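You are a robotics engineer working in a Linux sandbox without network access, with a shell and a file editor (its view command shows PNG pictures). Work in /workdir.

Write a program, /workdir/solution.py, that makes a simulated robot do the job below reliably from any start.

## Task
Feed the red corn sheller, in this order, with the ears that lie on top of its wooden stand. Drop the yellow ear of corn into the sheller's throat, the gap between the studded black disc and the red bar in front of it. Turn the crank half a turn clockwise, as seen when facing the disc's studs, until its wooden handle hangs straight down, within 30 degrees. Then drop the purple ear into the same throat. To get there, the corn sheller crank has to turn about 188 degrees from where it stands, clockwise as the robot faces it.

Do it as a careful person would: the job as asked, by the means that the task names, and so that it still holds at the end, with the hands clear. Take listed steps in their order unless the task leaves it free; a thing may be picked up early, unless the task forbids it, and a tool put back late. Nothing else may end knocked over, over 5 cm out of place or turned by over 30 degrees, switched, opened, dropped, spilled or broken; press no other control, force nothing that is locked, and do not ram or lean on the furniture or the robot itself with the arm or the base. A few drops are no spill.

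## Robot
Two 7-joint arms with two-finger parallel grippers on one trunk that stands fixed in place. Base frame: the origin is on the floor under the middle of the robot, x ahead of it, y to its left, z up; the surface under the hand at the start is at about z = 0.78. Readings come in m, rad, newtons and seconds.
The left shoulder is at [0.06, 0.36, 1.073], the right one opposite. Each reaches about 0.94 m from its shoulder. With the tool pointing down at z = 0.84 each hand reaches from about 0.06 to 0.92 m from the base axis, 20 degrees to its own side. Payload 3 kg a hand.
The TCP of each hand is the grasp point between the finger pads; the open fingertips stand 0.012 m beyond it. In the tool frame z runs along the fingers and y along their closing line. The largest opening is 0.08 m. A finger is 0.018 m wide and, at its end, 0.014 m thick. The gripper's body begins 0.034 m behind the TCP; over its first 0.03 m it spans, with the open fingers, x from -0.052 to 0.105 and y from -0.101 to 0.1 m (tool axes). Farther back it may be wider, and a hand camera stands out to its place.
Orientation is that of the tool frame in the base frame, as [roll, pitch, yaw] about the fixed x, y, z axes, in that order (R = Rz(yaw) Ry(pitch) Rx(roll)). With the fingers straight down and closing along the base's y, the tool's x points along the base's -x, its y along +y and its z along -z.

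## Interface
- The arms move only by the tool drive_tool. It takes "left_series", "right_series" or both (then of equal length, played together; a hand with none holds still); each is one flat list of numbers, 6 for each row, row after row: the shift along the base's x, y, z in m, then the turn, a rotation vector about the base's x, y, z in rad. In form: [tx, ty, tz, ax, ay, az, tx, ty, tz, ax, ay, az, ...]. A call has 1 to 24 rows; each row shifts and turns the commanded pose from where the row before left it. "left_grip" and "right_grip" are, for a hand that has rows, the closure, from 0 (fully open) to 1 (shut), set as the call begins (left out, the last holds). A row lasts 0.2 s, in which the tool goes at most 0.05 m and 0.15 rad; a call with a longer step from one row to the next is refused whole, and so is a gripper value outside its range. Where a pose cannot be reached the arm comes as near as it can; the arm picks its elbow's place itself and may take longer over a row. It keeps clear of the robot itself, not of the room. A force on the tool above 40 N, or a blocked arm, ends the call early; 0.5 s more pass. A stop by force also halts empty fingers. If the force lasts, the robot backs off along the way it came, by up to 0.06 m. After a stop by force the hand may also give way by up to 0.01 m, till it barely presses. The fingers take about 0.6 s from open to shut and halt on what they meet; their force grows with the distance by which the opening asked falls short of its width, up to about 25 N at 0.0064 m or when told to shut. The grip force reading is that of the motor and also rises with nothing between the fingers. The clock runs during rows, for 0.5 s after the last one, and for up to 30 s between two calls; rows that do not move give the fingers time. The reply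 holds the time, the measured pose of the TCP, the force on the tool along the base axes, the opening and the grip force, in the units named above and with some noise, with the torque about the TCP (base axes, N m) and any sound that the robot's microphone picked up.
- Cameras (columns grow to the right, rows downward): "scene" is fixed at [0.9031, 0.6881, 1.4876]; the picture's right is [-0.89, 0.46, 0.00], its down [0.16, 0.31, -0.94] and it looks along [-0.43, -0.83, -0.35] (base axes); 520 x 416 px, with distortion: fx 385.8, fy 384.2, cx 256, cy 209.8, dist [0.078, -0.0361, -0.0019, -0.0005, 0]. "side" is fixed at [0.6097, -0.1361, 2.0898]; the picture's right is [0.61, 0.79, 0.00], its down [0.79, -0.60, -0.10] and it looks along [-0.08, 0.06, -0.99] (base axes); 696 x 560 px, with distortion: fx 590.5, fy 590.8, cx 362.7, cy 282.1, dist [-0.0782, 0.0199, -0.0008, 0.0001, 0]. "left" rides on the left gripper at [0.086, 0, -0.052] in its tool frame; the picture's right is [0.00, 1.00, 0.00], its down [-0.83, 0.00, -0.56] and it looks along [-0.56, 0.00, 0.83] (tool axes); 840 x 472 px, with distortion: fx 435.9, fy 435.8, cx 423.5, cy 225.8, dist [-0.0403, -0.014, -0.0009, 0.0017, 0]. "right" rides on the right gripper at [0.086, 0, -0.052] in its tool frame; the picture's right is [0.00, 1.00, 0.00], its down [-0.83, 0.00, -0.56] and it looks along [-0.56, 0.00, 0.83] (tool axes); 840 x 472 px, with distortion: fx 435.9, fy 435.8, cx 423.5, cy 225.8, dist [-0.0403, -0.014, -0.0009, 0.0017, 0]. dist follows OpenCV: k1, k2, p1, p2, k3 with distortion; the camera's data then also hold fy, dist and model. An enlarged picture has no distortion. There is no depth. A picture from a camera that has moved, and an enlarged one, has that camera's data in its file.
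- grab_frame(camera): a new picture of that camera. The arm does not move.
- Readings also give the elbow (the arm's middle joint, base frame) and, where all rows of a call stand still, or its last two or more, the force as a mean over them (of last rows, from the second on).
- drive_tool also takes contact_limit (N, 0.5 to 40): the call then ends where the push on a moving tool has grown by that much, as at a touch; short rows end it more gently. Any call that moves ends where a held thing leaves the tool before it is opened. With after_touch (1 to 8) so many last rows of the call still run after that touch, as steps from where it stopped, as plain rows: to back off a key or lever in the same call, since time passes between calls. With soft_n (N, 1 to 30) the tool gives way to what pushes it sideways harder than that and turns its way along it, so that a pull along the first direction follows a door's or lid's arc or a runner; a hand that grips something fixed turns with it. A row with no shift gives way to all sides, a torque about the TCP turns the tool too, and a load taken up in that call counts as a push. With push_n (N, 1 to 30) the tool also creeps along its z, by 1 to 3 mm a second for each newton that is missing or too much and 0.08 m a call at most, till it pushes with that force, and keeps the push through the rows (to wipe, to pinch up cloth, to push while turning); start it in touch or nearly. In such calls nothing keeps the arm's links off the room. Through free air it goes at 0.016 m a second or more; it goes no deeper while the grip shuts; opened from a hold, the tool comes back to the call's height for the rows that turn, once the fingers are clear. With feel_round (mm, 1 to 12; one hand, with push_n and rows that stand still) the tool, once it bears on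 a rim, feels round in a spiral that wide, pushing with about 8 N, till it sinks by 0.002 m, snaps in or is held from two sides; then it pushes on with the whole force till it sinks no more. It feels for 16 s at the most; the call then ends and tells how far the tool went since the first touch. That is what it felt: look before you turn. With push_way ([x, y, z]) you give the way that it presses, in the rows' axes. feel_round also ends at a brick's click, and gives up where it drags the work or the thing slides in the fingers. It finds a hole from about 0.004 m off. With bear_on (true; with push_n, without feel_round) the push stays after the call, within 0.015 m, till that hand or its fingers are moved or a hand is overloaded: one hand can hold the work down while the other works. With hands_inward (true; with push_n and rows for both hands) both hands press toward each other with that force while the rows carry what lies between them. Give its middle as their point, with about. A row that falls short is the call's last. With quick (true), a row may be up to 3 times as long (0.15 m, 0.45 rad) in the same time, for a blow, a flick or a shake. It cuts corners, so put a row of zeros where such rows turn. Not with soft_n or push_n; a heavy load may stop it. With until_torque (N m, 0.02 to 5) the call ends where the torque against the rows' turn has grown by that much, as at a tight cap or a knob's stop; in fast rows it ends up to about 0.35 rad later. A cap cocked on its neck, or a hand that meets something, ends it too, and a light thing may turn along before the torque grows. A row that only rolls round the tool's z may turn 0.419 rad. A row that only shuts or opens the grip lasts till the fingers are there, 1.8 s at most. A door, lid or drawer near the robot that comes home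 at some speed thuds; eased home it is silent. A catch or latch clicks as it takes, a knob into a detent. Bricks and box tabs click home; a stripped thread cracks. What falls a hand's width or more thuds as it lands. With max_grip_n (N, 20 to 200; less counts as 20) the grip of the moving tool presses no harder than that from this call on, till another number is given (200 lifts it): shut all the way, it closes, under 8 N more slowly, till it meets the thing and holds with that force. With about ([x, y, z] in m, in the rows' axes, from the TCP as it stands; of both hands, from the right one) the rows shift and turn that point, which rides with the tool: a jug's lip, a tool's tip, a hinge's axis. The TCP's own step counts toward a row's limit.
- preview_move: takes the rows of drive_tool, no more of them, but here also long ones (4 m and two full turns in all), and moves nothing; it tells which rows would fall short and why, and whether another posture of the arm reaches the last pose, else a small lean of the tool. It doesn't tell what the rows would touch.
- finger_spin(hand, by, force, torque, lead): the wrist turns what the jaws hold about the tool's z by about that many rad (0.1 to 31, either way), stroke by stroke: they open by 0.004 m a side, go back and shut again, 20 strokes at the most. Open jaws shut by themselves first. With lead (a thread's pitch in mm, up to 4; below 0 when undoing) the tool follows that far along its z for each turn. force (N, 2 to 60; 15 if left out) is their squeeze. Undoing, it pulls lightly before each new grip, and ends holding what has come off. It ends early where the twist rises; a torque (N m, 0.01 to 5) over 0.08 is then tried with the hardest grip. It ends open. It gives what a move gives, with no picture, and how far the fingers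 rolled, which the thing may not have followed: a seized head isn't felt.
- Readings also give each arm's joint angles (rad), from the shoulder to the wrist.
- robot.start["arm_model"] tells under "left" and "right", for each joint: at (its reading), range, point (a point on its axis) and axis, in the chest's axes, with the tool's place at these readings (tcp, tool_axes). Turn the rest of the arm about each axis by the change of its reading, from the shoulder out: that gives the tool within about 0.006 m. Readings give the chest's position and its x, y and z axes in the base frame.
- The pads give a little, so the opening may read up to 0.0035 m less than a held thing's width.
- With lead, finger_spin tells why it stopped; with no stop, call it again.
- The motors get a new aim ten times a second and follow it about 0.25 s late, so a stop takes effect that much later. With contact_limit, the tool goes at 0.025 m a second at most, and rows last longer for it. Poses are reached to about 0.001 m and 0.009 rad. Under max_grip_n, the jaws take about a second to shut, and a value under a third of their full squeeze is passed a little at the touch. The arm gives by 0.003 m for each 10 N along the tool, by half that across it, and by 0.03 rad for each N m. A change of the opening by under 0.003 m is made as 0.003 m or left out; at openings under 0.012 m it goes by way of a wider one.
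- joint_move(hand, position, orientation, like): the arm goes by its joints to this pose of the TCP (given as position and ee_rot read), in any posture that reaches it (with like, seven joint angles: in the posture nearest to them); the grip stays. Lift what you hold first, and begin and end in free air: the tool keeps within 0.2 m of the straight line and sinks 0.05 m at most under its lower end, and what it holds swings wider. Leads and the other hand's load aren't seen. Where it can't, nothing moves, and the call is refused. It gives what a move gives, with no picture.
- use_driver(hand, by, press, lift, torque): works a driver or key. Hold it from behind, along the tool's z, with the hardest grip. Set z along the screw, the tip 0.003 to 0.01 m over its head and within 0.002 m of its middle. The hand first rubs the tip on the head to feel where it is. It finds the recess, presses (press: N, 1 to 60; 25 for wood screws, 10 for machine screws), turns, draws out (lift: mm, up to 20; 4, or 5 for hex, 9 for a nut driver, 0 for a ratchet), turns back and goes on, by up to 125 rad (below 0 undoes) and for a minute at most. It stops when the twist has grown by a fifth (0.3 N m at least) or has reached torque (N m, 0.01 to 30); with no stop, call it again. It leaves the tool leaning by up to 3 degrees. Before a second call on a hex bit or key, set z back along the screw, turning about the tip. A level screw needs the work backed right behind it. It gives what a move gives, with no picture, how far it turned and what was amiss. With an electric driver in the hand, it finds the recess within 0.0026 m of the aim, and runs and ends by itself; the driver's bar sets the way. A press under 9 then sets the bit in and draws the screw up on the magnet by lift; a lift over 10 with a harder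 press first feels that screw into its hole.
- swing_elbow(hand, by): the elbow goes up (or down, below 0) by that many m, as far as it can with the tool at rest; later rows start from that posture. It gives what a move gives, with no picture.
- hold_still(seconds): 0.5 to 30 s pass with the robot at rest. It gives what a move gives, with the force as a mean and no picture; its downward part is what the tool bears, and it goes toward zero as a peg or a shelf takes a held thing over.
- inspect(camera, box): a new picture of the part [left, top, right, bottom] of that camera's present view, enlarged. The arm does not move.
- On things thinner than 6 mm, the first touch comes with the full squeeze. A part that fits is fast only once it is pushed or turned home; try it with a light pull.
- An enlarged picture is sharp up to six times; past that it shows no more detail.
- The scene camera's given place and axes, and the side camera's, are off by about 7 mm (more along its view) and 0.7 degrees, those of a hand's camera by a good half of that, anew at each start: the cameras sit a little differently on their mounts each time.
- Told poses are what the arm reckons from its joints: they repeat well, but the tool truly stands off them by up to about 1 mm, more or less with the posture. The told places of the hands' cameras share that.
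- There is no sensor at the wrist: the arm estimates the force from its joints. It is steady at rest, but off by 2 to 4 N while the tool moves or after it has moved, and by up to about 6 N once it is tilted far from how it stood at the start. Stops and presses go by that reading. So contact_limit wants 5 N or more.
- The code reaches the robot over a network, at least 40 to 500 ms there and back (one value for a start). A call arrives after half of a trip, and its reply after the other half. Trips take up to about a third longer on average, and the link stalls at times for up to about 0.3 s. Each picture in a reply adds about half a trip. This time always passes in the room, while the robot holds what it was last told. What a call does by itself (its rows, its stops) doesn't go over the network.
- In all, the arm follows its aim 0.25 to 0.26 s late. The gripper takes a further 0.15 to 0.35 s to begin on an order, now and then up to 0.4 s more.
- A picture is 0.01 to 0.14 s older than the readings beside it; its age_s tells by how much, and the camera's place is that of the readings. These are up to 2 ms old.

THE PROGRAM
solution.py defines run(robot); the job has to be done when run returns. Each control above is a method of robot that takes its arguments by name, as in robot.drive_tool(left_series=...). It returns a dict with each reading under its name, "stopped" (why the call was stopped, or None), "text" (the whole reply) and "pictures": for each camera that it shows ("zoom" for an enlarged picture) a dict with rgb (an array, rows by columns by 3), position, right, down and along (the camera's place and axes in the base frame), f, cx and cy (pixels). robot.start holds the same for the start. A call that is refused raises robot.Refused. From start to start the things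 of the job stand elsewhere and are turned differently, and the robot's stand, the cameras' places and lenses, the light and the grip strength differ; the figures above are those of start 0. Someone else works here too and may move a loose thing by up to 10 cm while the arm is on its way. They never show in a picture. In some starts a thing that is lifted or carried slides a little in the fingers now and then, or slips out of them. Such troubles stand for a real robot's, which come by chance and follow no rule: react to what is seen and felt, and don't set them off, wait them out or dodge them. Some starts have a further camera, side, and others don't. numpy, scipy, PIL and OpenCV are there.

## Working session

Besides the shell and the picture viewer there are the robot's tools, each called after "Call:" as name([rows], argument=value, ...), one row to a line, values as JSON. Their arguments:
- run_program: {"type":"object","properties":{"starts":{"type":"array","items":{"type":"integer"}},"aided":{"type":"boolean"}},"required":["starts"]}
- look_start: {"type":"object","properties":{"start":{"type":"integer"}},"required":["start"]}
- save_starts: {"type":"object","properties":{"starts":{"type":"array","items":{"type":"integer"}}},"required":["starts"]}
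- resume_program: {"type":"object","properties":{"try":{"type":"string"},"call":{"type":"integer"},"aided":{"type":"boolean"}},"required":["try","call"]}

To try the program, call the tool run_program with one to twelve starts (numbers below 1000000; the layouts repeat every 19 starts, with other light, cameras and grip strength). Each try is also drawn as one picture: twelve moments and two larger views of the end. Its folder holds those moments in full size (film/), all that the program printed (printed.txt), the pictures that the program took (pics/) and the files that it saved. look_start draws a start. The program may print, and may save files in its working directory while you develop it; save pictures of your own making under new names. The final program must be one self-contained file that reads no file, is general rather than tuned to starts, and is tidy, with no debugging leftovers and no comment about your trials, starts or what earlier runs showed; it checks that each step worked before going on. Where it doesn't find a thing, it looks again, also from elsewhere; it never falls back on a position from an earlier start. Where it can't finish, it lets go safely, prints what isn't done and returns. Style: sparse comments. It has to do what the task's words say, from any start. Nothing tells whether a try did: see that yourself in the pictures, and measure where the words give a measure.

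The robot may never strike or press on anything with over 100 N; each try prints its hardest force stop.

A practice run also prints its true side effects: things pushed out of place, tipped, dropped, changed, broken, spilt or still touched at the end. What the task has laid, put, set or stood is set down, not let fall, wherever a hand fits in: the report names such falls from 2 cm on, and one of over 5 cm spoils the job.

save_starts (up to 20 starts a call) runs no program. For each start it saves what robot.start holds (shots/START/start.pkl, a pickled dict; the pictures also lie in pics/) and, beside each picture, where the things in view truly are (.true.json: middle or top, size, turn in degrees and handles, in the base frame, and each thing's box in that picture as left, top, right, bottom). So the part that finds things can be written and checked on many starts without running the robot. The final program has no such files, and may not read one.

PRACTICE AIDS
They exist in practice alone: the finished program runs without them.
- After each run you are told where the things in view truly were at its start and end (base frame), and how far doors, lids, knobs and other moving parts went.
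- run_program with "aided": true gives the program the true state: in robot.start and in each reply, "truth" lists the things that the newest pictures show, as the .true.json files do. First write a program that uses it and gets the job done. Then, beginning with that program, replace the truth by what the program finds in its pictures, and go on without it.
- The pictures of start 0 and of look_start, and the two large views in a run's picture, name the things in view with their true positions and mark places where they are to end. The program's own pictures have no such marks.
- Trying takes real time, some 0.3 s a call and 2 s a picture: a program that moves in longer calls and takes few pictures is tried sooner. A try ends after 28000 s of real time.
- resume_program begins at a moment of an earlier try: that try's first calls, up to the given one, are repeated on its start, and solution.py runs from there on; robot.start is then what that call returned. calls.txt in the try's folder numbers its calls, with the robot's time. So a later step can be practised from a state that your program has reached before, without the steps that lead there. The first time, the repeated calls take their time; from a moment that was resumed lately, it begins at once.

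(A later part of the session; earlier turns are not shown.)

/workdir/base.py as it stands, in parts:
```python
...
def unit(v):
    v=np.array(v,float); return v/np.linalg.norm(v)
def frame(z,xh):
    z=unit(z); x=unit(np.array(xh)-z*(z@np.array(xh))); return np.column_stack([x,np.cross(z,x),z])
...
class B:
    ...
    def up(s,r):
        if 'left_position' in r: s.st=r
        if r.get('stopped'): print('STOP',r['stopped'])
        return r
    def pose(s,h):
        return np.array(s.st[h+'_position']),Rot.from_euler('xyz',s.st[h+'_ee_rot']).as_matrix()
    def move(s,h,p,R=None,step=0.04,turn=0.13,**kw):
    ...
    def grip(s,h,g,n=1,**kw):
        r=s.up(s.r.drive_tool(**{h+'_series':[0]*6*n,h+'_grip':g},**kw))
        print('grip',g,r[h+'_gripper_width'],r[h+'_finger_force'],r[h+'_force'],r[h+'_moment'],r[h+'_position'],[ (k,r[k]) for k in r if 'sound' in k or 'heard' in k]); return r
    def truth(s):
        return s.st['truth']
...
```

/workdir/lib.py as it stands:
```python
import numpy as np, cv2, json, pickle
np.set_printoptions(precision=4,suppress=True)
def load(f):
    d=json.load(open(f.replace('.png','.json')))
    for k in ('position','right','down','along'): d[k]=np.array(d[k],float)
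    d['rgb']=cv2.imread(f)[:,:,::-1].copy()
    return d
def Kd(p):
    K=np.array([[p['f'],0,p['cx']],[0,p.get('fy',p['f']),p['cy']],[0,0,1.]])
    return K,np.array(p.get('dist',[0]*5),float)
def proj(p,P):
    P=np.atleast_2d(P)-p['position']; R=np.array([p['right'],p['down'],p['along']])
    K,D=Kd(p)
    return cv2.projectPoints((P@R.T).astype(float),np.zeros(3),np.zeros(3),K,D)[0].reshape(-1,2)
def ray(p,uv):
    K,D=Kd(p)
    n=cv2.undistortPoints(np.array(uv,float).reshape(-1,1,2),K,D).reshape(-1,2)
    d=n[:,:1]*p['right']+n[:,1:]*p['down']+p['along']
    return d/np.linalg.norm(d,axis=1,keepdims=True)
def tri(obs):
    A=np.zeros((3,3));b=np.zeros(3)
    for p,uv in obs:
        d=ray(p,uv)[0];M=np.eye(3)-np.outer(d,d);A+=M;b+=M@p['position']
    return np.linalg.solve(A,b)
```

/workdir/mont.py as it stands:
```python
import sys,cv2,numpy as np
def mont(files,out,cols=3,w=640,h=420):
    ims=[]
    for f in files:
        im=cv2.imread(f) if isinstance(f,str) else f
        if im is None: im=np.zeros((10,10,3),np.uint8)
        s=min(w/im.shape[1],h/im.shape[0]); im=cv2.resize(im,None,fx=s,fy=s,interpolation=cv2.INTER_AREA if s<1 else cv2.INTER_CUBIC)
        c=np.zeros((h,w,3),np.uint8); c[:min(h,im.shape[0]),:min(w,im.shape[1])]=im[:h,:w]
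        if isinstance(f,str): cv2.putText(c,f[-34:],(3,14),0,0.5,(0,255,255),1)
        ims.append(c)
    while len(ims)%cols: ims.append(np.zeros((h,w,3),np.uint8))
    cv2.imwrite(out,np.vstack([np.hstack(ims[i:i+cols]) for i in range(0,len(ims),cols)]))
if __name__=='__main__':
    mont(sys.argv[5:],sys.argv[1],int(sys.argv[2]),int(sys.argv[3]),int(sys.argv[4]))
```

Call:
run_program(starts=[12], aided=true)

```text
start 12: the program ran to its end; ended at 26 s after 18 calls; force stops 0; side effects: none; picture: runs/003_start12/film.png
truly, at the start (base frame, m): dried corn ear middle [0.313, 0.009, 0.799], turned -179.0 degrees; corn sheller's throat top [0.575, -0.08, 0.985], turned 0.0 degrees; corn sheller crank middle [0.641, -0.077, 1.022], turned to 172.0 degrees (shut 0.0, open 360.0); dried corn ear middle [0.381, 0.209, 0.799], turned 115.0 degrees
truly, at the end (base frame, m): dried corn ear middle [0.313, 0.009, 0.799], turned -179.0 degrees; corn sheller's throat top [0.575, -0.08, 0.985], turned 0.0 degrees; corn sheller crank middle [0.641, -0.077, 1.022], turned to 172.0 degrees (shut 0.0, open 360.0); dried corn ear middle [0.381, 0.209, 0.799], turned 115.0 degrees; kernel bowl middle [0.585, -0.085, 0.818], turned -90.0 degrees
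truly, parts that move: corn sheller crank turns from 0 (shut) to 360 (open) degrees: 172 at the start, 172 to 172 on the way, 172 at the end
move left [0.4 0.3 1.3] err [ 0.0007 -0.0006  0.0005] 0.001 q [0.162, -0.607, 0.009, 2.058, 0.007, 1.695, 0.169] F [0.4, 0.1, -1.0] w 0.08
move right [ 0.4 -0.2  1.2] err [ 0.0001 -0.0004 -0.0001] 0.003 q [0.534, -0.581, -0.073, 2.3, -0.04, 1.422, 0.478] F [-0.1, 2.3, 1.0] w 0.08
[0.4    0.1086 1.2382] [[ 0.     -1.      0.    ]
 [ 0.5626  0.     -0.8267]
 [ 0.8267  0.      0.5626]]
t: 7.6
left_position: [0.4415, 0.1084, 1.2802]
left_ee_rot: [-1.573, 0.002, 2.543]
left_force: [2.5, -0.4, 0.1]
left_moment: [0.12, -0.09, 0.14]
left_gripper_width: 0.08
left_finger_force: 0.1
left_joint angles: [0.403, -0.11, -0.304, 2.084, 1.328, 2.011, -0.456]
left_elbow: [0.1101, 0.3658, 1.396]
right_position: [0.4003, -0.2007, 1.1994]
right_ee_rot: [-3.14, 0.0, 3.141]
right_force: [0.3, 1.4, -1.9]
right_moment: [-0.19, -0.11, 0.29]
right_gripper_width: 0.08
right_finger_force: 0.0
right_joint angles: [0.534, -0.583, -0.073, 2.3, -0.042, 1.422, 0.478]
right_elbow: [-0.027, -0.4189, 1.3822]
chest position: [0.0001, -0.0002, 1.0731]
chest axes: [[1.0, 0.0, 0.0], [0.0, 1.0, 0.0], [0.0, 0.0, 1.0]]
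move right [ 0.4 -0.2  1.2] err [0.0003 0.0012 0.    ] 0.005 q [0.188, -0.59, 0.195, 2.297, 0.105, 1.428, 1.909] F [-0.2, 1.4, -0.7] w 0.08
grip 0.5 0.04 0.2 [-0.4, 0.1, -0.9] [0.01, -0.19, 0.16] [0.4005, -0.1985, 1.1999] []
grip 0 0.08 0.0 [-0.4, 0.2, -0.9] [0.01, -0.2, 0.17] [0.4005, -0.1985, 1.1999] []
move left [0.4418 0.3086 1.2802] err [-0.0007 -0.0003  0.0006] 0.005 q [0.185, -0.019, -0.532, 1.955, 1.1, 2.423, -0.583] F [1.4, 0.9, 0.3] w 0.08
move right [ 0.4855 -0.08    1.2472] err [ 0.0007  0.0008 -0.0007] 0.006 q [0.431, -0.145, 0.136, 1.78, 0.026, 1.517, 0.56] F [-1.3, 1.7, -0.8] w 0.08
move right [ 0.6136 -0.08    1.215 ] err [-0.0015 -0.0012 -0.001 ] 0.006 q [0.333, 0.761, 0.157, 0.529, 0.126, 2.271, 0.538] F [-2.6, 2.0, -1.2] w 0.08
move right [ 0.6418 -0.2654  1.1854] err [0.0003 0.0023 0.0012] 0.007 q [-0.202, 0.576, 0.194, 1.075, 0.627, 2.14, -0.093] F [-1.6, -0.6, -1.8] w 0.08
move right [ 0.6639 -0.3354  1.    ] err [ 0.0008  0.0003 -0.0008] 0.006 q [-0.408, 1.141, 0.316, 0.89, 0.841, 2.307, -0.578] F [-3.9, -1.2, -2.2] w 0.08
```

```bash
cd /workdir; ls runs/003_start12/pics; python3 mont.py v/z.png 2 840 472 $(ls runs/003_start12/pics/*.png | grep -v 000_)
```

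```text
000_left.json
000_left.png
000_right.json
000_right.png
000_scene.json
000_scene.png
000_side.json
000_side.png
005_left.json
005_left.png
007_left.json
007_left.png
009_left.json
009_left.png
014_right.json
014_right.png
017_right.json
017_right.png
019_right.json
019_right.png
022_right.json
022_right.png
```

View /workdir/v/z.png

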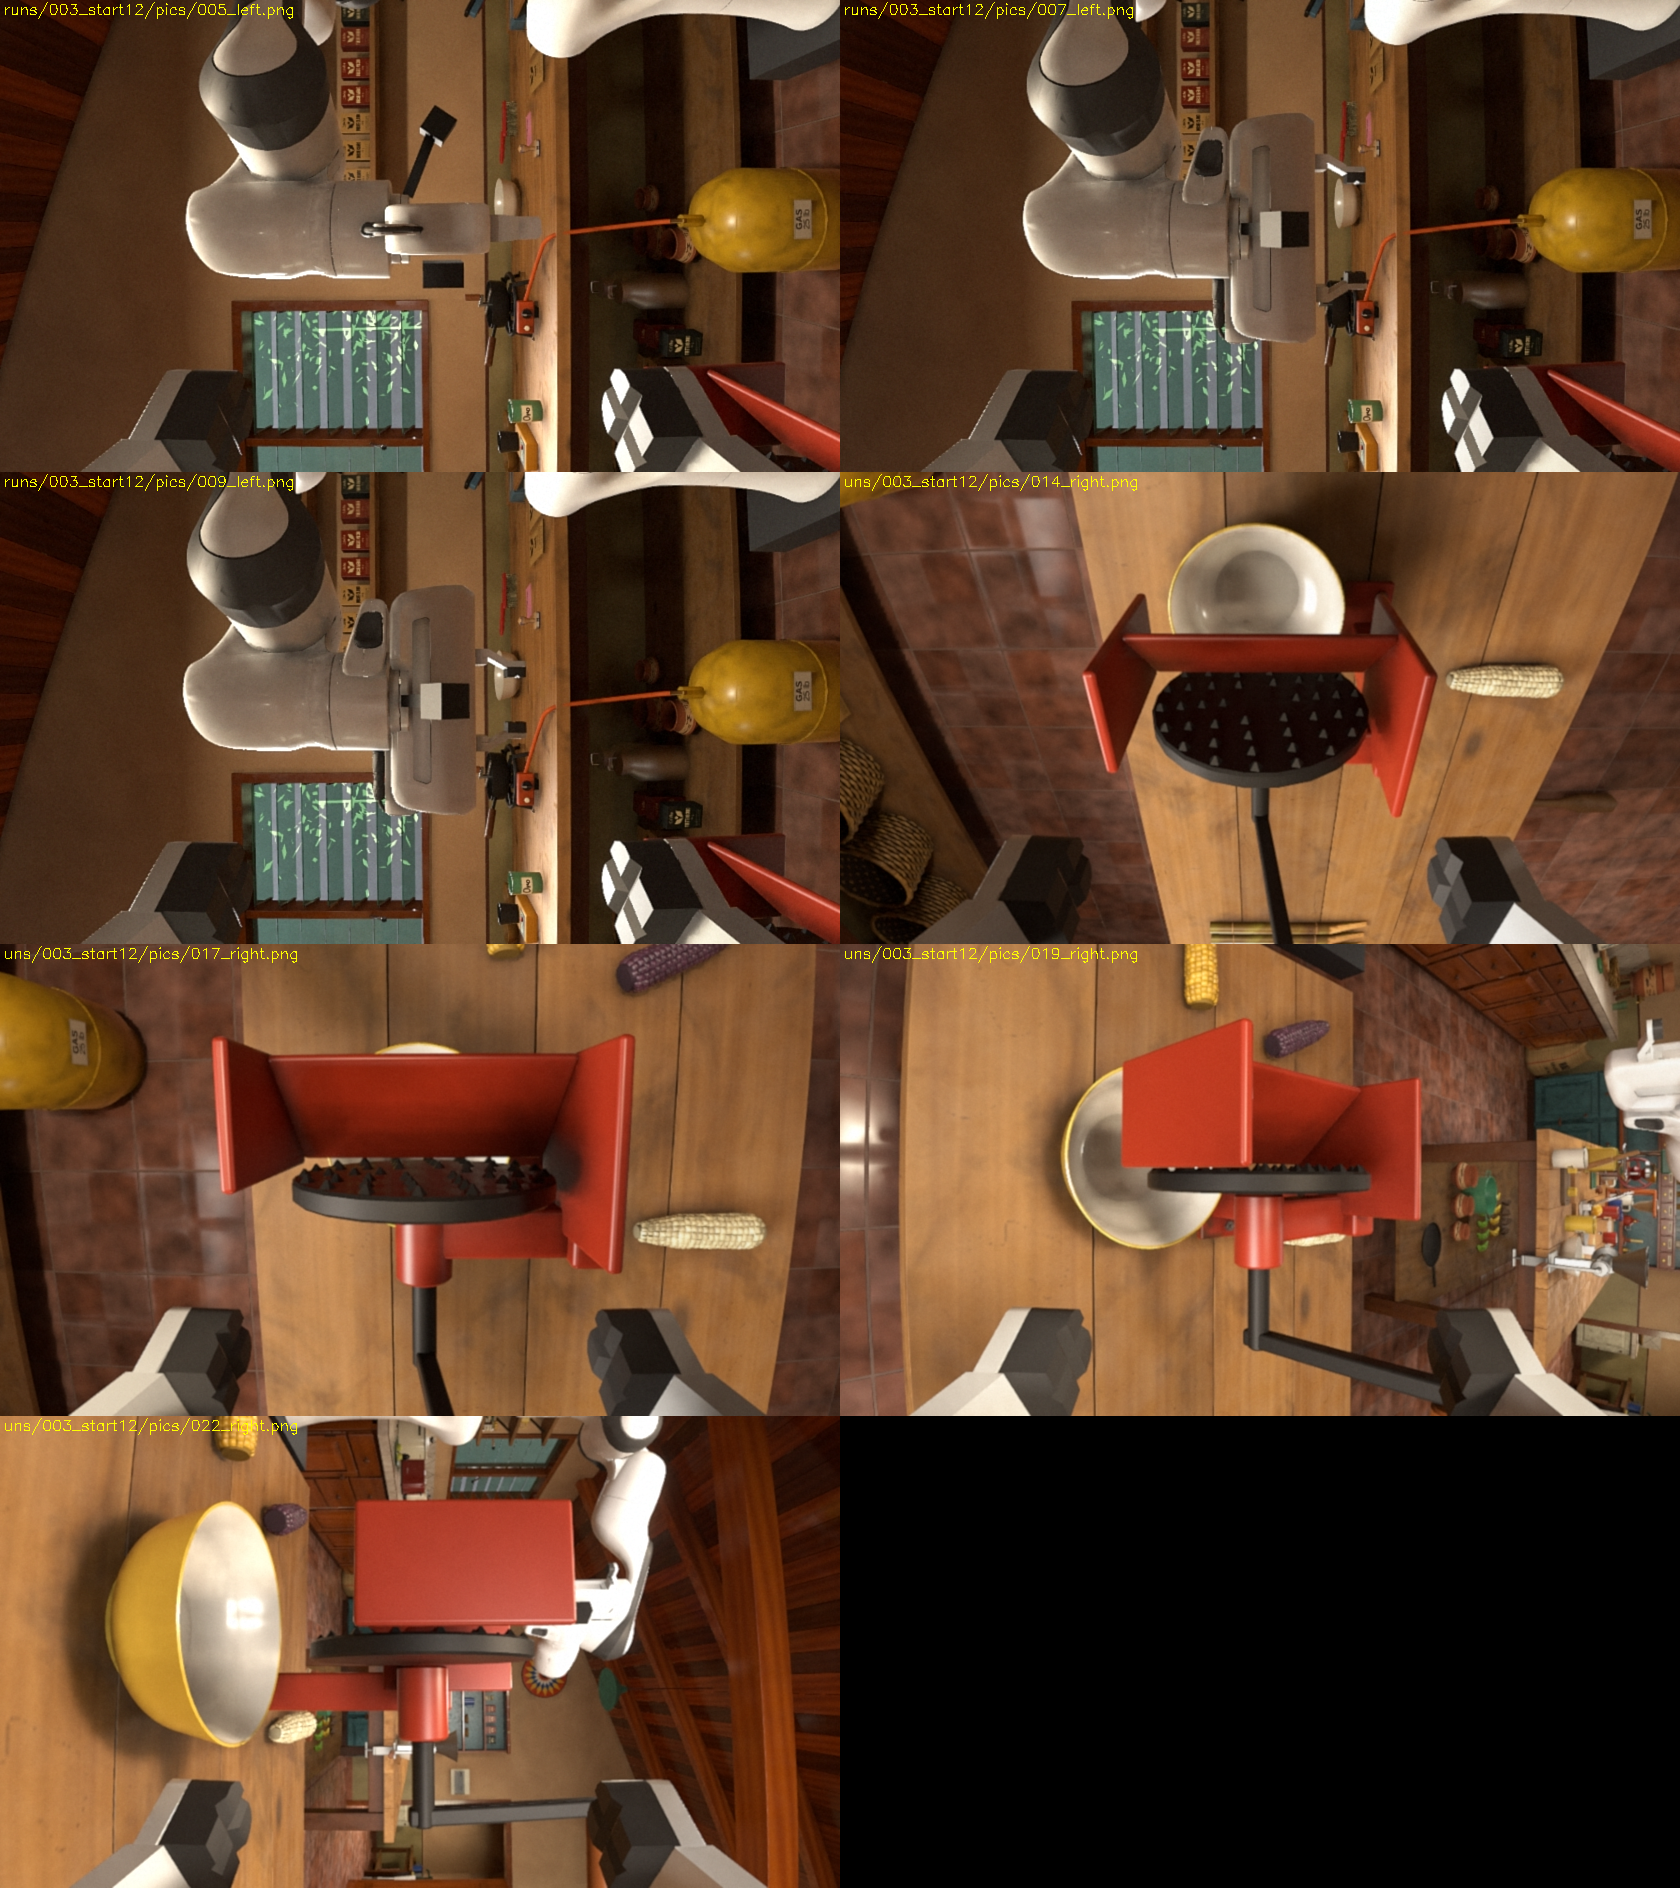

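```bash
cd /workdir; python3 - <<'E'
from lib import *
from scipy.optimize import least_squares
from scipy.spatial.transform import Rotation as Rot
d='runs/003_start12/'
poses=pickle.load(open(d+'poses.pkl','rb'))
def onplane(p,uv,pose,axis,val):
    o=pose[1].T@(p['position']-pose[0]); r=pose[1].T@ray(p,uv)[0]
    return o+r*(val-o[axis])/r[axis]
a=load(d+'pics/005_left.png')
for n,uv,y in [('cam',(437,105),.015),('cam',(457,121),.015),('cam',(441,143),.015),('cam',(420,125),.015),('brk',(410,195),.005),('box',(423,262),.015),('box',(465,288),.015),('palm',(490,203),.1),('palm',(490,252),.1),('palm',(386,204),.1),('l7',(390,277),0),('l7',(390,180),0),('top',(186,225),0),('l6',(329,90),0),('l6',(199,90),0),('fing',(541,220),.05),('fing',(541,238),.05)]:
    print(n,onplane(a,uv,poses[0],1,y))
a=load(d+'pics/007_left.png')
for n,uv,x in [('palm',(1315,120),.02),('palm',(1315,337),.02),('palm',(1231,130),.02),('palm',(1231,335),.02),('f',(1316,153),.01),('f',(1325,154),.01),('f',(1346,168),.01),('f',(1365,171),.01),('f',(1365,184),.01),('f',(1316,166),.01),('cam',(1281,211),.105),('cam',(1281,248),.105),('knob',(1185,165),.04),('knob',(1197,128),.06),('knob',(1227,128),.06),('cable',(1212,325),0)]:
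    print(n,onplane(a,(uv[0]-840,uv[1]),poses[1],0,x))
V=[load(d+f'pics/{n}_right.png') for n in ('014','017','019','022')]
off=[(840,472),(0,944),(840,944),(0,1416)]
pts={'Rtn':{0:(1088,675),1:(218,1041),2:(1247,1021),3:(571,1503)},
'Rtf':{0:(1114,771),1:(228,1190),2:(1249,1163),3:(575,1621)},
'Rbn':{0:(1141,595),2:(1124,1064),3:(358,1502)},
'Rbf':{2:(1123,1165),3:(355,1621)},
'Ltn':{0:(1433,673),1:(628,1038),2:(1417,1081)},
'Ltf':{0:(1396,815),1:(615,1270),2:(1419,1217),3:(511,1689)},
'Lbn':{0:(1378,594)},
'barTL':{0:(1396,637),1:(578,1054),2:(1358,1092)},
'barTR':{0:(1124,638),1:(270,1055)},
'barBL':{0:(1364,671),1:(543,1156)},
'barBR':{0:(1156,671),1:(303,1158)},
'shaft':{0:(1260,815),1:(425,1357),2:(1255,1340),3:(424,1819)},
'bear':{1:(424,1280),2:(1258,1267),3:(424,1737)},
'disctop':{0:(1260,779),1:(425,1211),2:(1371,1181),3:(533,1646)},
}
piv=np.array([0.6,-0.08,1])
def adj(x):
    o=[]
    for p in V:
        R=np.array([p['right'],p['down'],p['along']]); q=dict(p)
        q['position']=p['position']+x[:3]@R; R2=Rot.from_rotvec(x[3:6]).as_matrix()@R
        q['right'],q['down'],q['along']=R2; o.append(q)
    return o
def res(x,pr=False):
    W=adj(x); r=[]
    for n,o in pts.items():
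        if len(o)<2: continue
        ob=[(W[i],np.array(uv)-off[i]) for i,uv in o.items()]
        P=tri(ob); e=[proj(p,P)[0]-uv for p,uv in ob]; r+=list(np.ravel(e))
        if pr: print(n,P-piv,np.abs(e).max().round(1))
    return np.r_[r,x[:3]/0.003,x[3:]/0.005]
x=least_squares(res,np.zeros(6),x_scale=0.001).x; print(x); res(x,1)
E
```

```text
cam [ 0.1076  0.015  -0.0679]
cam [ 0.0934  0.015  -0.0502]
cam [ 0.0738  0.015  -0.0644]
cam [ 0.0899  0.015  -0.083 ]
brk [ 0.0285  0.005  -0.0922]
box [-0.0315  0.015  -0.0806]
box [-0.0547  0.015  -0.0434]
palm [ 0.0162  0.1    -0.0344]
palm [-0.0177  0.1    -0.0344]
palm [ 0.0156  0.1    -0.1062]
l7 [-0.0466  0.     -0.1109]
l7 [ 0.0427  0.     -0.1107]
top [ 0.0016  0.     -0.3016]
l6 [ 0.1262  0.     -0.1672]
l6 [ 0.1278  0.     -0.2899]
fing [0.005  0.05   0.0146]
fing [-0.0096  0.05    0.0146]
palm [ 0.02   -0.0922 -0.0346]
palm [ 0.02    0.0971 -0.0347]
palm [ 0.02   -0.0834 -0.1078]
palm [ 0.02    0.0952 -0.1079]
f [ 0.01   -0.065  -0.0326]
f [ 0.01   -0.0642 -0.0245]
f [ 0.01   -0.0517 -0.0057]
f [ 0.01   -0.049   0.0113]
f [ 0.01   -0.0374  0.0113]
f [ 0.01   -0.0534 -0.0326]
cam [ 0.105  -0.0101 -0.0682]
cam [ 0.105   0.0149 -0.0682]
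knob [ 0.04   -0.0502 -0.1443]
knob [ 0.06   -0.0763 -0.1315]
knob [ 0.06   -0.0762 -0.1081]
cable [ 0.      0.091  -0.1268]
[ 0.0017  0.007  -0.0004 -0.0029 -0.0001  0.0007]
Rtn [-0.0715 -0.0971  0.0907] 1.1
Rtf [ 0.0006 -0.0956  0.0912] 0.9
Rbn [-0.072  -0.098  -0.0381] 1.2
Rbf [ 0.0004 -0.0988 -0.0384] 0.9
Ltn [-0.0719  0.0994  0.0874] 1.2
Ltf [0.0424 0.0974 0.0907] 0.8
barTL [-0.0695  0.0929  0.0343] 3.2
barTR [-0.0709 -0.0893  0.041 ] 0.6
barBL [-0.0032  0.0928 -0.0345] 0.1
barBR [-0.0024 -0.0929 -0.0347] 0.1
shaft [ 0.143  -0.      0.0002] 2.8
bear [0.0811 0.     0.0013] 2.8
disctop [0.0085 0.0031 0.0946] 9.5
```

```bash
cd /workdir; cat > kin.py <<'E'
import numpy as np, pickle
from scipy.spatial.transform import Rotation as Rot
from base import *
def rodr(a,t):
    K=np.array([[0,-a[2],a[1]],[a[2],0,-a[0]],[-a[1],a[0],0]]); return np.eye(3)+np.sin(t)*K+(1-np.cos(t))*K@K
class Kin:
    def __init__(s,st,h):
        m=st['arm_model'][h]; s.at=np.array(m['at']); s.rng=np.array(m['range']); c=np.array(st['chest position'])
        s.pt=np.array(m['point'])+c; s.ax=np.array([unit(a) for a in m['axis']]); s.tcp=np.array(m['tcp'])+c; s.R=np.array(m['tool_axes']).T
    def fk(s,q):
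        R=np.eye(3); t=np.zeros(3); P=[];A=[]
        for i in range(7):
            P.append(R@s.pt[i]+t); A.append(R@s.ax[i])
            Ri=rodr(s.ax[i],q[i]-s.at[i]); t=t+R@(s.pt[i]-Ri@s.pt[i]); R=R@Ri
        return R@s.tcp+t,R@s.R,np.array(P),np.array(A)
    def ik(s,p,R,q,n=60):
        q=np.array(q,float)
        for i in range(n):
            p0,R0,P,A=s.fk(q); e=np.r_[p-p0,0.3*Rot.from_matrix(R@R0.T).as_rotvec()]
            if np.linalg.norm(e)<2e-4: break
            J=np.vstack([np.cross(A,p0-P).T,0.3*A.T])
            dq=J.T@np.linalg.solve(J@J.T+4e-4*np.eye(6),e); dq*=min(1,0.4/np.abs(dq).max())
            q=np.clip(q+dq,s.rng[:,0],s.rng[:,1])
        return q,np.linalg.norm(e)
def cpose(piv,th,phi,psi,xg,flip):
    p=piv+[xg,-0.15*np.sin(th),0.15*np.cos(th)]
    z=np.array([np.sin(psi),np.cos(psi)*np.sin(phi),-np.cos(psi)*np.cos(phi)])
    return p,frame(z,[flip,0,0])
if __name__=='__main__':
    st=pickle.load(open('shots/4/start.pkl','rb')); k=Kin(st,'right')
    piv=np.array([0.65,-0.08,1.0]); S=np.array([0.06,-0.36,1.073])
    for th in (-8,30,90,135,180):
        print('th',th)
        for phi in (0,20,35,50,65,90):
            o=[]
            for psi in (0,10,20,30,40):
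                p,R=cpose(piv,*np.radians([th,phi,psi]),0.2,1)
                q,e=k.ik(p,R,[0.2,0.6,0,1.0,0.3,2.0,-2.6])
                F=p-0.207*R[:,2]; v=S-F; v-=R[:,2]*(v@R[:,2]); W=F+0.088*unit(v)
                o.append('%.3f e%.3f q4 %.2f q6 %.2f q7 %.2f'%(np.linalg.norm(W-S),e,q[3],q[5],q[6]))
            print(' phi',phi,' | '.join(o))
E
python3 kin.py
```

```text
th -8
 phi 0 0.808 e0.079 q4 0.20 q6 1.76 q7 -2.78 | 0.772 e0.048 q4 0.20 q6 1.62 q7 -2.78 | 0.737 e0.018 q4 0.30 q6 1.43 q7 -2.77 | 0.705 e0.000 q4 0.87 q6 1.00 q7 -2.70 | 0.677 e0.000 q4 1.16 q6 0.69 q7 -2.59
 phi 20 0.780 e0.055 q4 0.20 q6 1.65 q7 -2.76 | 0.745 e0.025 q4 0.20 q6 1.50 q7 -2.76 | 0.712 e0.000 q4 0.75 q6 1.10 q7 -2.81 | 0.683 e0.000 q4 1.11 q6 0.75 q7 -2.79 | 0.659 e0.000 q4 1.30 q6 0.47 q7 -2.71
 phi 35 0.760 e0.039 q4 0.20 q6 1.57 q7 -2.78 | 0.725 e0.005 q4 0.47 q6 1.30 q7 -2.81 | 0.694 e0.000 q4 0.98 q6 0.92 q7 -2.93 | 0.668 e0.000 q4 1.22 q6 0.62 q7 -2.94 | 0.647 e0.000 q4 1.36 q6 0.34 q7 -2.91
 phi 50 0.741 e0.024 q4 0.26 q6 1.47 q7 -2.84 | 0.708 e0.000 q4 0.79 q6 1.13 q7 -3.02 | 0.679 e0.000 q4 1.11 q6 0.82 q7 -3.11 | 0.655 e0.000 q4 1.27 q6 0.55 q7 -3.16 | 0.637 e0.000 q4 1.37 q6 0.28 q7 -3.21
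 phi 65 0.727 e0.006 q4 0.46 q6 1.32 q7 -2.97 | 0.694 e0.000 q4 0.95 q6 1.06 q7 -3.21 | 0.667 e0.000 q4 1.17 q6 0.80 q7 -3.31 | 0.645 e0.000 q4 1.29 q6 0.56 q7 -3.41 | 0.631 e0.000 q4 1.34 q6 0.31 q7 -3.56
 phi 90 0.712 e0.000 q4 0.68 q6 1.34 q7 -3.31 | 0.680 e0.000 q4 1.05 q6 1.12 q7 -3.48 | 0.655 e0.000 q4 1.23 q6 0.93 q7 -3.60 | 0.636 e0.020 q4 1.33 q6 0.82 q7 -3.65 | 0.626 e0.015 q4 1.41 q6 0.86 q7 -3.65
th 30
 phi 0 0.775 e0.049 q4 0.20 q6 1.78 q7 -2.89 | 0.737 e0.017 q4 0.31 q6 1.59 q7 -2.89 | 0.701 e0.000 q4 0.92 q6 1.14 q7 -2.86 | 0.668 e0.000 q4 1.23 q6 0.81 q7 -2.81 | 0.640 e0.000 q4 1.42 q6 0.52 q7 -2.72
 phi 20 0.754 e0.033 q4 0.20 q6 1.70 q7 -2.87 | 0.718 e0.000 q4 0.61 q6 1.38 q7 -2.94 | 0.683 e0.000 q4 1.10 q6 0.97 q7 -2.98 | 0.653 e0.000 q4 1.33 q6 0.67 q7 -2.98 | 0.627 e0.000 q4 1.49 q6 0.38 q7 -2.95
 phi 35 0.740 e0.022 q4 0.29 q6 1.61 q7 -2.89 | 0.704 e0.000 q4 0.87 q6 1.22 q7 -3.06 | 0.670 e0.000 q4 1.19 q6 0.90 q7 -3.12 | 0.641 e0.000 q4 1.38 q6 0.62 q7 -3.17 | 0.619 e0.000 q4 1.50 q6 0.34 q7 -3.21
 phi 50 0.726 e0.006 q4 0.46 q6 1.48 q7 -2.98 | 0.691 e0.000 q4 1.00 q6 1.17 q7 -3.19 | 0.659 e0.000 q4 1.25 q6 0.89 q7 -3.28 | 0.632 e0.000 q4 1.40 q6 0.63 q7 -3.37 | 0.611 e0.000 q4 1.49 q6 0.37 q7 -3.49
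 phi 65 0.715 e0.000 q4 0.62 q6 1.46 q7 -3.17 | 0.680 e0.000 q4 1.07 q6 1.17 q7 -3.33 | 0.649 e0.000 q4 1.28 q6 0.93 q7 -3.44 | 0.624 e0.000 q4 1.41 q6 0.70 q7 -3.55 | 0.606 e0.018 q4 1.48 q6 0.44 q7 -3.65
 phi 90 0.704 e0.000 q4 0.81 q6 1.47 q7 -3.38 | 0.670 e0.000 q4 1.14 q6 1.27 q7 -3.53 | 0.640 e0.000 q4 1.32 q6 1.09 q7 -3.64 | 0.616 e0.025 q4 1.45 q6 1.00 q7 -3.65 | 0.601 e0.026 q4 1.55 q6 1.02 q7 -3.65
th 90
 phi 0 0.725 e0.005 q4 0.47 q6 1.54 q7 -2.98 | 0.688 e0.000 q4 1.06 q6 1.09 q7 -2.98 | 0.654 e0.000 q4 1.33 q6 0.77 q7 -2.96 | 0.625 e0.000 q4 1.51 q6 0.48 q7 -2.91 | 0.602 e0.000 q4 1.63 q6 0.21 q7 -2.82
 phi 20 0.714 e0.000 q4 0.70 q6 1.40 q7 -3.11 | 0.678 e0.000 q4 1.14 q6 1.02 q7 -3.17 | 0.645 e0.000 q4 1.38 q6 0.71 q7 -3.21 | 0.617 e0.000 q4 1.53 q6 0.43 q7 -3.25 | 0.596 e0.000 q4 1.64 q6 0.15 q7 -3.30
 phi 35 0.708 e0.000 q4 0.80 q6 1.36 q7 -3.22 | 0.672 e0.000 q4 1.17 q6 1.03 q7 -3.32 | 0.640 e0.000 q4 1.38 q6 0.74 q7 -3.40 | 0.613 e0.000 q4 1.52 q6 0.48 q7 -3.51 | 0.593 e0.000 q4 1.60 q6 0.18 q7 -3.65
 phi 50 0.705 e0.000 q4 0.83 q6 1.38 q7 -3.33 | 0.669 e0.000 q4 1.18 q6 1.08 q7 -3.45 | 0.637 e0.000 q4 1.37 q6 0.83 q7 -3.57 | 0.611 e0.003 q4 1.51 q6 0.51 q7 -3.65 | 0.592 e0.000 q4 1.62 q6 0.11 q7 -3.65
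 phi 65 0.704 e0.000 q4 0.82 q6 1.43 q7 -3.43 | 0.669 e0.000 q4 1.16 q6 1.17 q7 -3.56 | 0.637 e0.007 q4 1.36 q6 0.90 q7 -3.65 | 0.611 e0.017 q4 1.52 q6 0.49 q7 -3.65 | 0.591 e0.082 q4 1.58 q6 1.00 q7 -3.65
 phi 90 0.710 e0.000 q4 0.73 q6 1.58 q7 -3.51 | 0.673 e0.008 q4 1.11 q6 1.36 q7 -3.65 | 0.641 e0.045 q4 1.32 q6 1.19 q7 -3.65 | 0.614 e0.047 q4 1.50 q6 1.41 q7 -3.65 | 0.594 e0.005 q4 1.64 q6 1.46 q7 -3.65
th 135
 phi 0 0.721 e0.002 q4 0.47 q6 1.39 q7 -2.93 | 0.687 e0.000 q4 1.07 q6 0.93 q7 -2.92 | 0.657 e0.000 q4 1.31 q6 0.62 q7 -2.88 | 0.633 e0.000 q4 1.46 q6 0.34 q7 -2.81 | 0.615 e0.000 q4 1.56 q6 0.08 q7 -2.69
 phi 20 0.709 e0.000 q4 0.80 q6 1.19 q7 -3.11 | 0.675 e0.000 q4 1.16 q6 0.84 q7 -3.16 | 0.647 e0.000 q4 1.36 q6 0.54 q7 -3.20 | 0.624 e0.000 q4 1.49 q6 0.25 q7 -3.24 | 0.610 e0.000 q4 1.57 q6 -0.03 q7 -3.24
 phi 35 0.704 e0.000 q4 0.86 q6 1.17 q7 -3.27 | 0.671 e0.000 q4 1.18 q6 0.85 q7 -3.36 | 0.643 e0.000 q4 1.36 q6 0.57 q7 -3.46 | 0.621 e0.000 q4 1.47 q6 0.29 q7 -3.59 | 0.608 e0.000 q4 1.54 q6 -0.05 q7 -3.65
 phi 50 0.704 e0.000 q4 0.85 q6 1.22 q7 -3.40 | 0.670 e0.000 q4 1.16 q6 0.92 q7 -3.53 | 0.642 e0.001 q4 1.34 q6 0.64 q7 -3.65 | 0.621 e0.000 q4 1.48 q6 0.25 q7 -3.65 | 0.608 e0.000 q4 1.57 q6 -0.07 q7 -3.65
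 phi 65 0.707 e0.000 q4 0.78 q6 1.31 q7 -3.50 | 0.674 e0.002 q4 1.12 q6 1.03 q7 -3.65 | 0.646 e0.003 q4 1.34 q6 0.61 q7 -3.65 | 0.623 e0.000 q4 1.49 q6 0.26 q7 -3.65 | 0.609 e0.004 q4 1.58 q6 1.31 q7 -3.65
 phi 90 0.723 e0.004 q4 0.44 q6 1.49 q7 -3.51 | 0.688 e0.026 q4 0.99 q6 1.20 q7 -3.65 | 0.658 e0.076 q4 1.21 q6 1.02 q7 -3.65 | 0.634 e0.012 q4 1.44 q6 1.60 q7 -3.65 | 0.616 e0.013 q4 1.55 q6 1.46 q7 -3.65
th 180
 phi 0 0.750 e0.030 q4 0.68 q6 1.22 q7 -2.80 | 0.718 e0.000 q4 0.58 q6 1.09 q7 -2.78 | 0.691 e0.000 q4 1.04 q6 0.70 q7 -2.72 | 0.669 e0.000 q4 1.23 q6 0.41 q7 -2.62 | 0.653 e0.000 q4 1.33 q6 0.17 q7 -2.46
 phi 20 0.730 e0.010 q4 0.39 q6 1.24 q7 -2.92 | 0.700 e0.000 q4 0.93 q6 0.83 q7 -3.00 | 0.675 e0.000 q4 1.17 q6 0.51 q7 -3.01 | 0.656 e0.000 q4 1.31 q6 0.23 q7 -2.99 | 0.645 e0.000 q4 1.38 q6 -0.03 q7 -2.91
 phi 35 0.721 e0.002 q4 0.46 q6 1.18 q7 -3.08 | 0.692 e0.000 q4 1.00 q6 0.77 q7 -3.22 | 0.668 e0.000 q4 1.20 q6 0.47 q7 -3.30 | 0.651 e0.000 q4 1.30 q6 0.18 q7 -3.38 | 0.643 e0.000 q4 1.35 q6 -0.11 q7 -3.41
 phi 50 0.718 e0.000 q4 0.54 q6 1.17 q7 -3.27 | 0.689 e0.000 q4 1.01 q6 0.80 q7 -3.45 | 0.665 e0.000 q4 1.19 q6 0.52 q7 -3.59 | 0.650 e0.000 q4 1.30 q6 0.17 q7 -3.65 | 0.643 e0.000 q4 1.36 q6 -0.16 q7 -3.65
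 phi 65 0.720 e0.002 q4 0.45 q6 1.22 q7 -3.37 | 0.691 e0.000 q4 0.97 q6 0.90 q7 -3.62 | 0.667 e0.002 q4 1.19 q6 0.49 q7 -3.65 | 0.651 e0.000 q4 1.32 q6 0.14 q7 -3.65 | 0.643 e0.001 q4 1.39 q6 1.07 q7 -3.65
 phi 90 0.736 e0.018 q4 0.29 q6 1.34 q7 -3.47 | 0.705 e0.027 q4 0.79 q6 1.10 q7 -3.65 | 0.679 e0.088 q4 1.05 q6 0.90 q7 -3.65 | 0.660 e0.014 q4 1.28 q6 1.42 q7 -3.65 | 0.648 e0.042 q4 1.37 q6 1.25 q7 -3.65
```

```bash
cd /workdir; cat > e.py <<'E'
def cpose(piv,th,phi,psi,xg,flip):
    th,phi,psi=np.radians([th,phi,psi])
    p=piv+[xg,-0.15*np.sin(th),0.15*np.cos(th)]
    z=np.array([np.sin(psi),np.cos(psi)*np.sin(phi),-np.cos(psi)*np.cos(phi)])
    return p,frame(z,[flip,0,0])
def show(b,robot,piv,zoom=True):
    r=robot.grab_frame(camera='side')
    for t in r['truth']:
        if 'ear' in t['name']: print('  ear',np.array(t['centre'])-piv,t['yaw'],t.get('tilt'))
        if 'now' in t: print('  crank',t['now'])
    if zoom:
        u,v=proj(r['pictures']['side'],piv); h=70
        robot.inspect(camera='side',box=[int(u-h),int(v-h),int(u+h),int(v+h)])
def feed(b,robot,h,e,piv,tipy,z):
    c=np.array(e['centre']); a=np.radians(e['yaw']); tip=np.array([np.cos(a),np.sin(a),0])
    sg=1 if tip@([-1,0.5,0] if h=='left' else [-1,-0.5,0])>0 else -1
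    R=frame([0,0,-1],sg*tip)
    b.move(h,[c[0],c[1],1.2],R); b.move(h,c+[0,0,0.002]); b.grip(h,1); b.move(h,[c[0],c[1],1.17])
    R=frame([0.35,0,-1],[0,sg*tipy,0])
    b.move(h,piv+[-0.07,0,0.17],R); b.move(h,piv+[-0.037,0,z],contact_limit=8); show(b,robot,piv,False)
    r=b.grip(h,0.35); print(r['text']); b.move(h,piv+[-0.07,0,0.2]); b.move(h,[0.35,0.3 if h=='left' else -0.35,1.3],frame([0,0,-1],[-1,0,0]),**{h+'_grip':0}); show(b,robot,piv)
def run(robot):
    b=B(robot)
    piv=np.array([t for t in b.truth() if 'pivot' in t][0]['pivot'])
    ears=[t for t in b.truth() if 'ear' in t['name']]
    b.move('left',[0.35,0.4,1.35])
    feed(b,robot,'right',ears[0],piv,1,0.075)
    b.move('right',[0.5,-0.4,1.3],frame([0,0,-1],[0,-1,0]))
    p,R=cpose(piv,-8,40,15,0.195,1)
    b.move('right',p-0.1*R[:,2],R); robot.grab_frame(camera='right')
    b.move('right',p,R); robot.grab_frame(camera='right'); b.grip('right',1)
    prev=(p,R)
    for t0 in range(-8,120,16):
        rows=[]
        for th in (t0+8,t0+16):
            p,R=cpose(piv,th,40,15,0.195,1); rows+=list(p-prev[0])+[0,0,0]; prev=(p,R)
        r=b.up(robot.drive_tool(right_series=rows))
        print(th,b.pose('right')[0]-p,r['right_force'],r['right_moment'],r['right_gripper_width'],r['right_joint angles'],[t['now'] for t in r['truth'] if 'now' in t])
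    robot.grab_frame(camera='right')
    b.grip('right',0); show(b,robot,piv,False)
    b.move('right',p-0.1*R[:,2],R); robot.hold_still(seconds=2); show(b,robot,piv)
    b.move('right',[0.7,-0.45,1.2])
    feed(b,robot,'left',ears[1],piv,-1,0.08)
E
cat base.py e.py > solution.py
```

```text
(no output)
```

Call:
run_program(starts=[0], aided=true)

```text
start 0: the program ran to its end; ended at 73 s after 47 calls; force stops 0; side effects: none; picture: runs/004_start0/film.png
truly, at the start (base frame, m): dried corn ear middle [0.331, -0.137, 0.799], turned 54.0 degrees; corn sheller's throat top [0.575, -0.18, 0.985], turned 0.0 degrees; corn sheller crank middle [0.641, -0.177, 1.022], turned to 172.0 degrees (shut 0.0, open 360.0); dried corn ear middle [0.468, 0.068, 0.799], turned -54.0 degrees
truly, at the end (base frame, m): dried corn ear middle [0.581, -0.184, 1.008], turned 89.0 degrees; corn sheller's throat top [0.575, -0.18, 0.985], turned 0.0 degrees; corn sheller crank middle [0.641, -0.2, 0.99], turned to 295.6 degrees (shut 0.0, open 360.0); dried corn ear middle [0.555, -0.174, 1.036], turned -93.0 degrees
truly, parts that move: corn sheller crank turns from 0 (shut) to 360 (open) degrees: 172 at the start, 171.7 to 295.6 on the way, 295.6 at the end
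89.0 3
  crank 295.6
  ear [-0.132  0.248 -0.201] -54.0 1
move right [ 0.7  -0.45  1.2 ] err [ 0.0003 -0.0012  0.0002] 0.003 q [-0.565, 0.215, 0.262, 1.59, 0.695, 1.339, -3.526] F [-1.1, -0.5, -0.8] w 0.08
move left [0.468 0.068 1.2  ] err [-0.0004  0.0001 -0.0002] 0.008 q [0.768, -0.188, -0.131, 1.948, -0.03, 1.386, -0.304] F [-1.5, 1.5, 0.6] w 0.08
move left [0.468 0.068 0.801] err [-0.0003  0.0004  0.0005] 0.004 q [0.749, 0.387, -0.113, 2.377, 0.106, 0.384, -0.398] F [-0.8, -0.2, -0.1] w 0.08
grip 1 0.0386 25.4 [-0.4, -0.2, -0.2] [0.01, -0.09, 0.01] [0.4674, 0.0682, 0.8013] []
move left [0.468 0.068 1.17 ] err [ 0.0007 -0.0002 -0.0001] 0.003 q [0.737, -0.187, -0.105, 2.023, -0.023, 1.309, -0.305] F [-0.7, -1.2, -1.8] w 0.0386
move left [ 0.53 -0.18  1.17] err [0.0006 0.0008 0.0009] 0.007 q [0.939, 0.382, -0.031, 1.363, -0.264, 1.199, -0.585] F [0.9, -0.1, -1.7] w 0.0386
move left [ 0.563 -0.18   1.08 ] err [-0.0005 -0.0012 -0.0006] 0.002 q [0.901, 0.48, -0.035, 1.445, -0.276, 1.014, -0.574] F [0.4, 0.3, -0.5] w 0.0386
  ear [-0.019 -0.004  0.008] 89.0 3
  crank 295.6
  ear [-0.037 -0.002  0.077] -89.0 19
  ear [ 0.154  0.28  -0.201] -90.0 1
grip 0.35 0.0498 0.1 [-8.1, 3.9, -2.5] [-0.02, 0.06, 0.03] [0.5592, -0.1812, 1.0781] []
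t: 68.0
left_position: [0.5592, -0.1812, 1.0781]
left_ee_rot: [2.815, 0.004, 1.573]
left_force: [-8.1, 3.9, -2.5]
left_mean force: [-4.56, 2.66, -1.7]
left_moment: [-0.02, 0.06, 0.03]
left_gripper_width: 0.0498
left_finger_force: 0.1
left_joint angles: [0.902, 0.476, -0.033, 1.452, -0.274, 1.016, -0.572]
left_elbow: [0.197, 0.19, 1.3159]
right_position: [0.7004, -0.4504, 1.2003]
right_ee_rot: [-2.433, -0.201, -0.166]
right_force: [-1.9, -1.3, -0.1]
right_mean force: [-1.76, -1.47, 0.06]
right_moment: [-0.04, 0.04, -0.22]
right_gripper_width: 0.08
right_finger_force: 0.1
right_joint angles: [-0.565, 0.216, 0.262, 1.588, 0.695, 1.339, -3.527]
right_elbow: [0.194, -0.4199, 1.365]
left joints allow a turn about the tool's z of: [3.142, -2.793]
chest position: [-0.0002, 0.0002, 1.0729]
chest axes: [[1.0, 0.0, 0.0003], [0.0, 1.0, -0.0001], [-0.0003, 0.0001, 1.0]]
move left [ 0.53 -0.18  1.2 ] err [ 0.0034 -0.0001  0.0013] 0.004 q [0.92, 0.398, -0.007, 1.26, -0.265, 1.283, -0.606] F [0.8, -0.5, -0.9] w 0.0517
move left [0.35 0.3  1.3 ] err [0.0004 0.001  0.0007] 0.003 q [0.588, -0.78, -0.215, 2.145, -0.154, 1.766, 0.407] F [-0.6, -1.1, -1.1] w 0.0796
  ear [-0.019 -0.004  0.008] 89.0 3
  crank 295.6
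  ear [-0.045  0.006  0.036] -93.0 43
```

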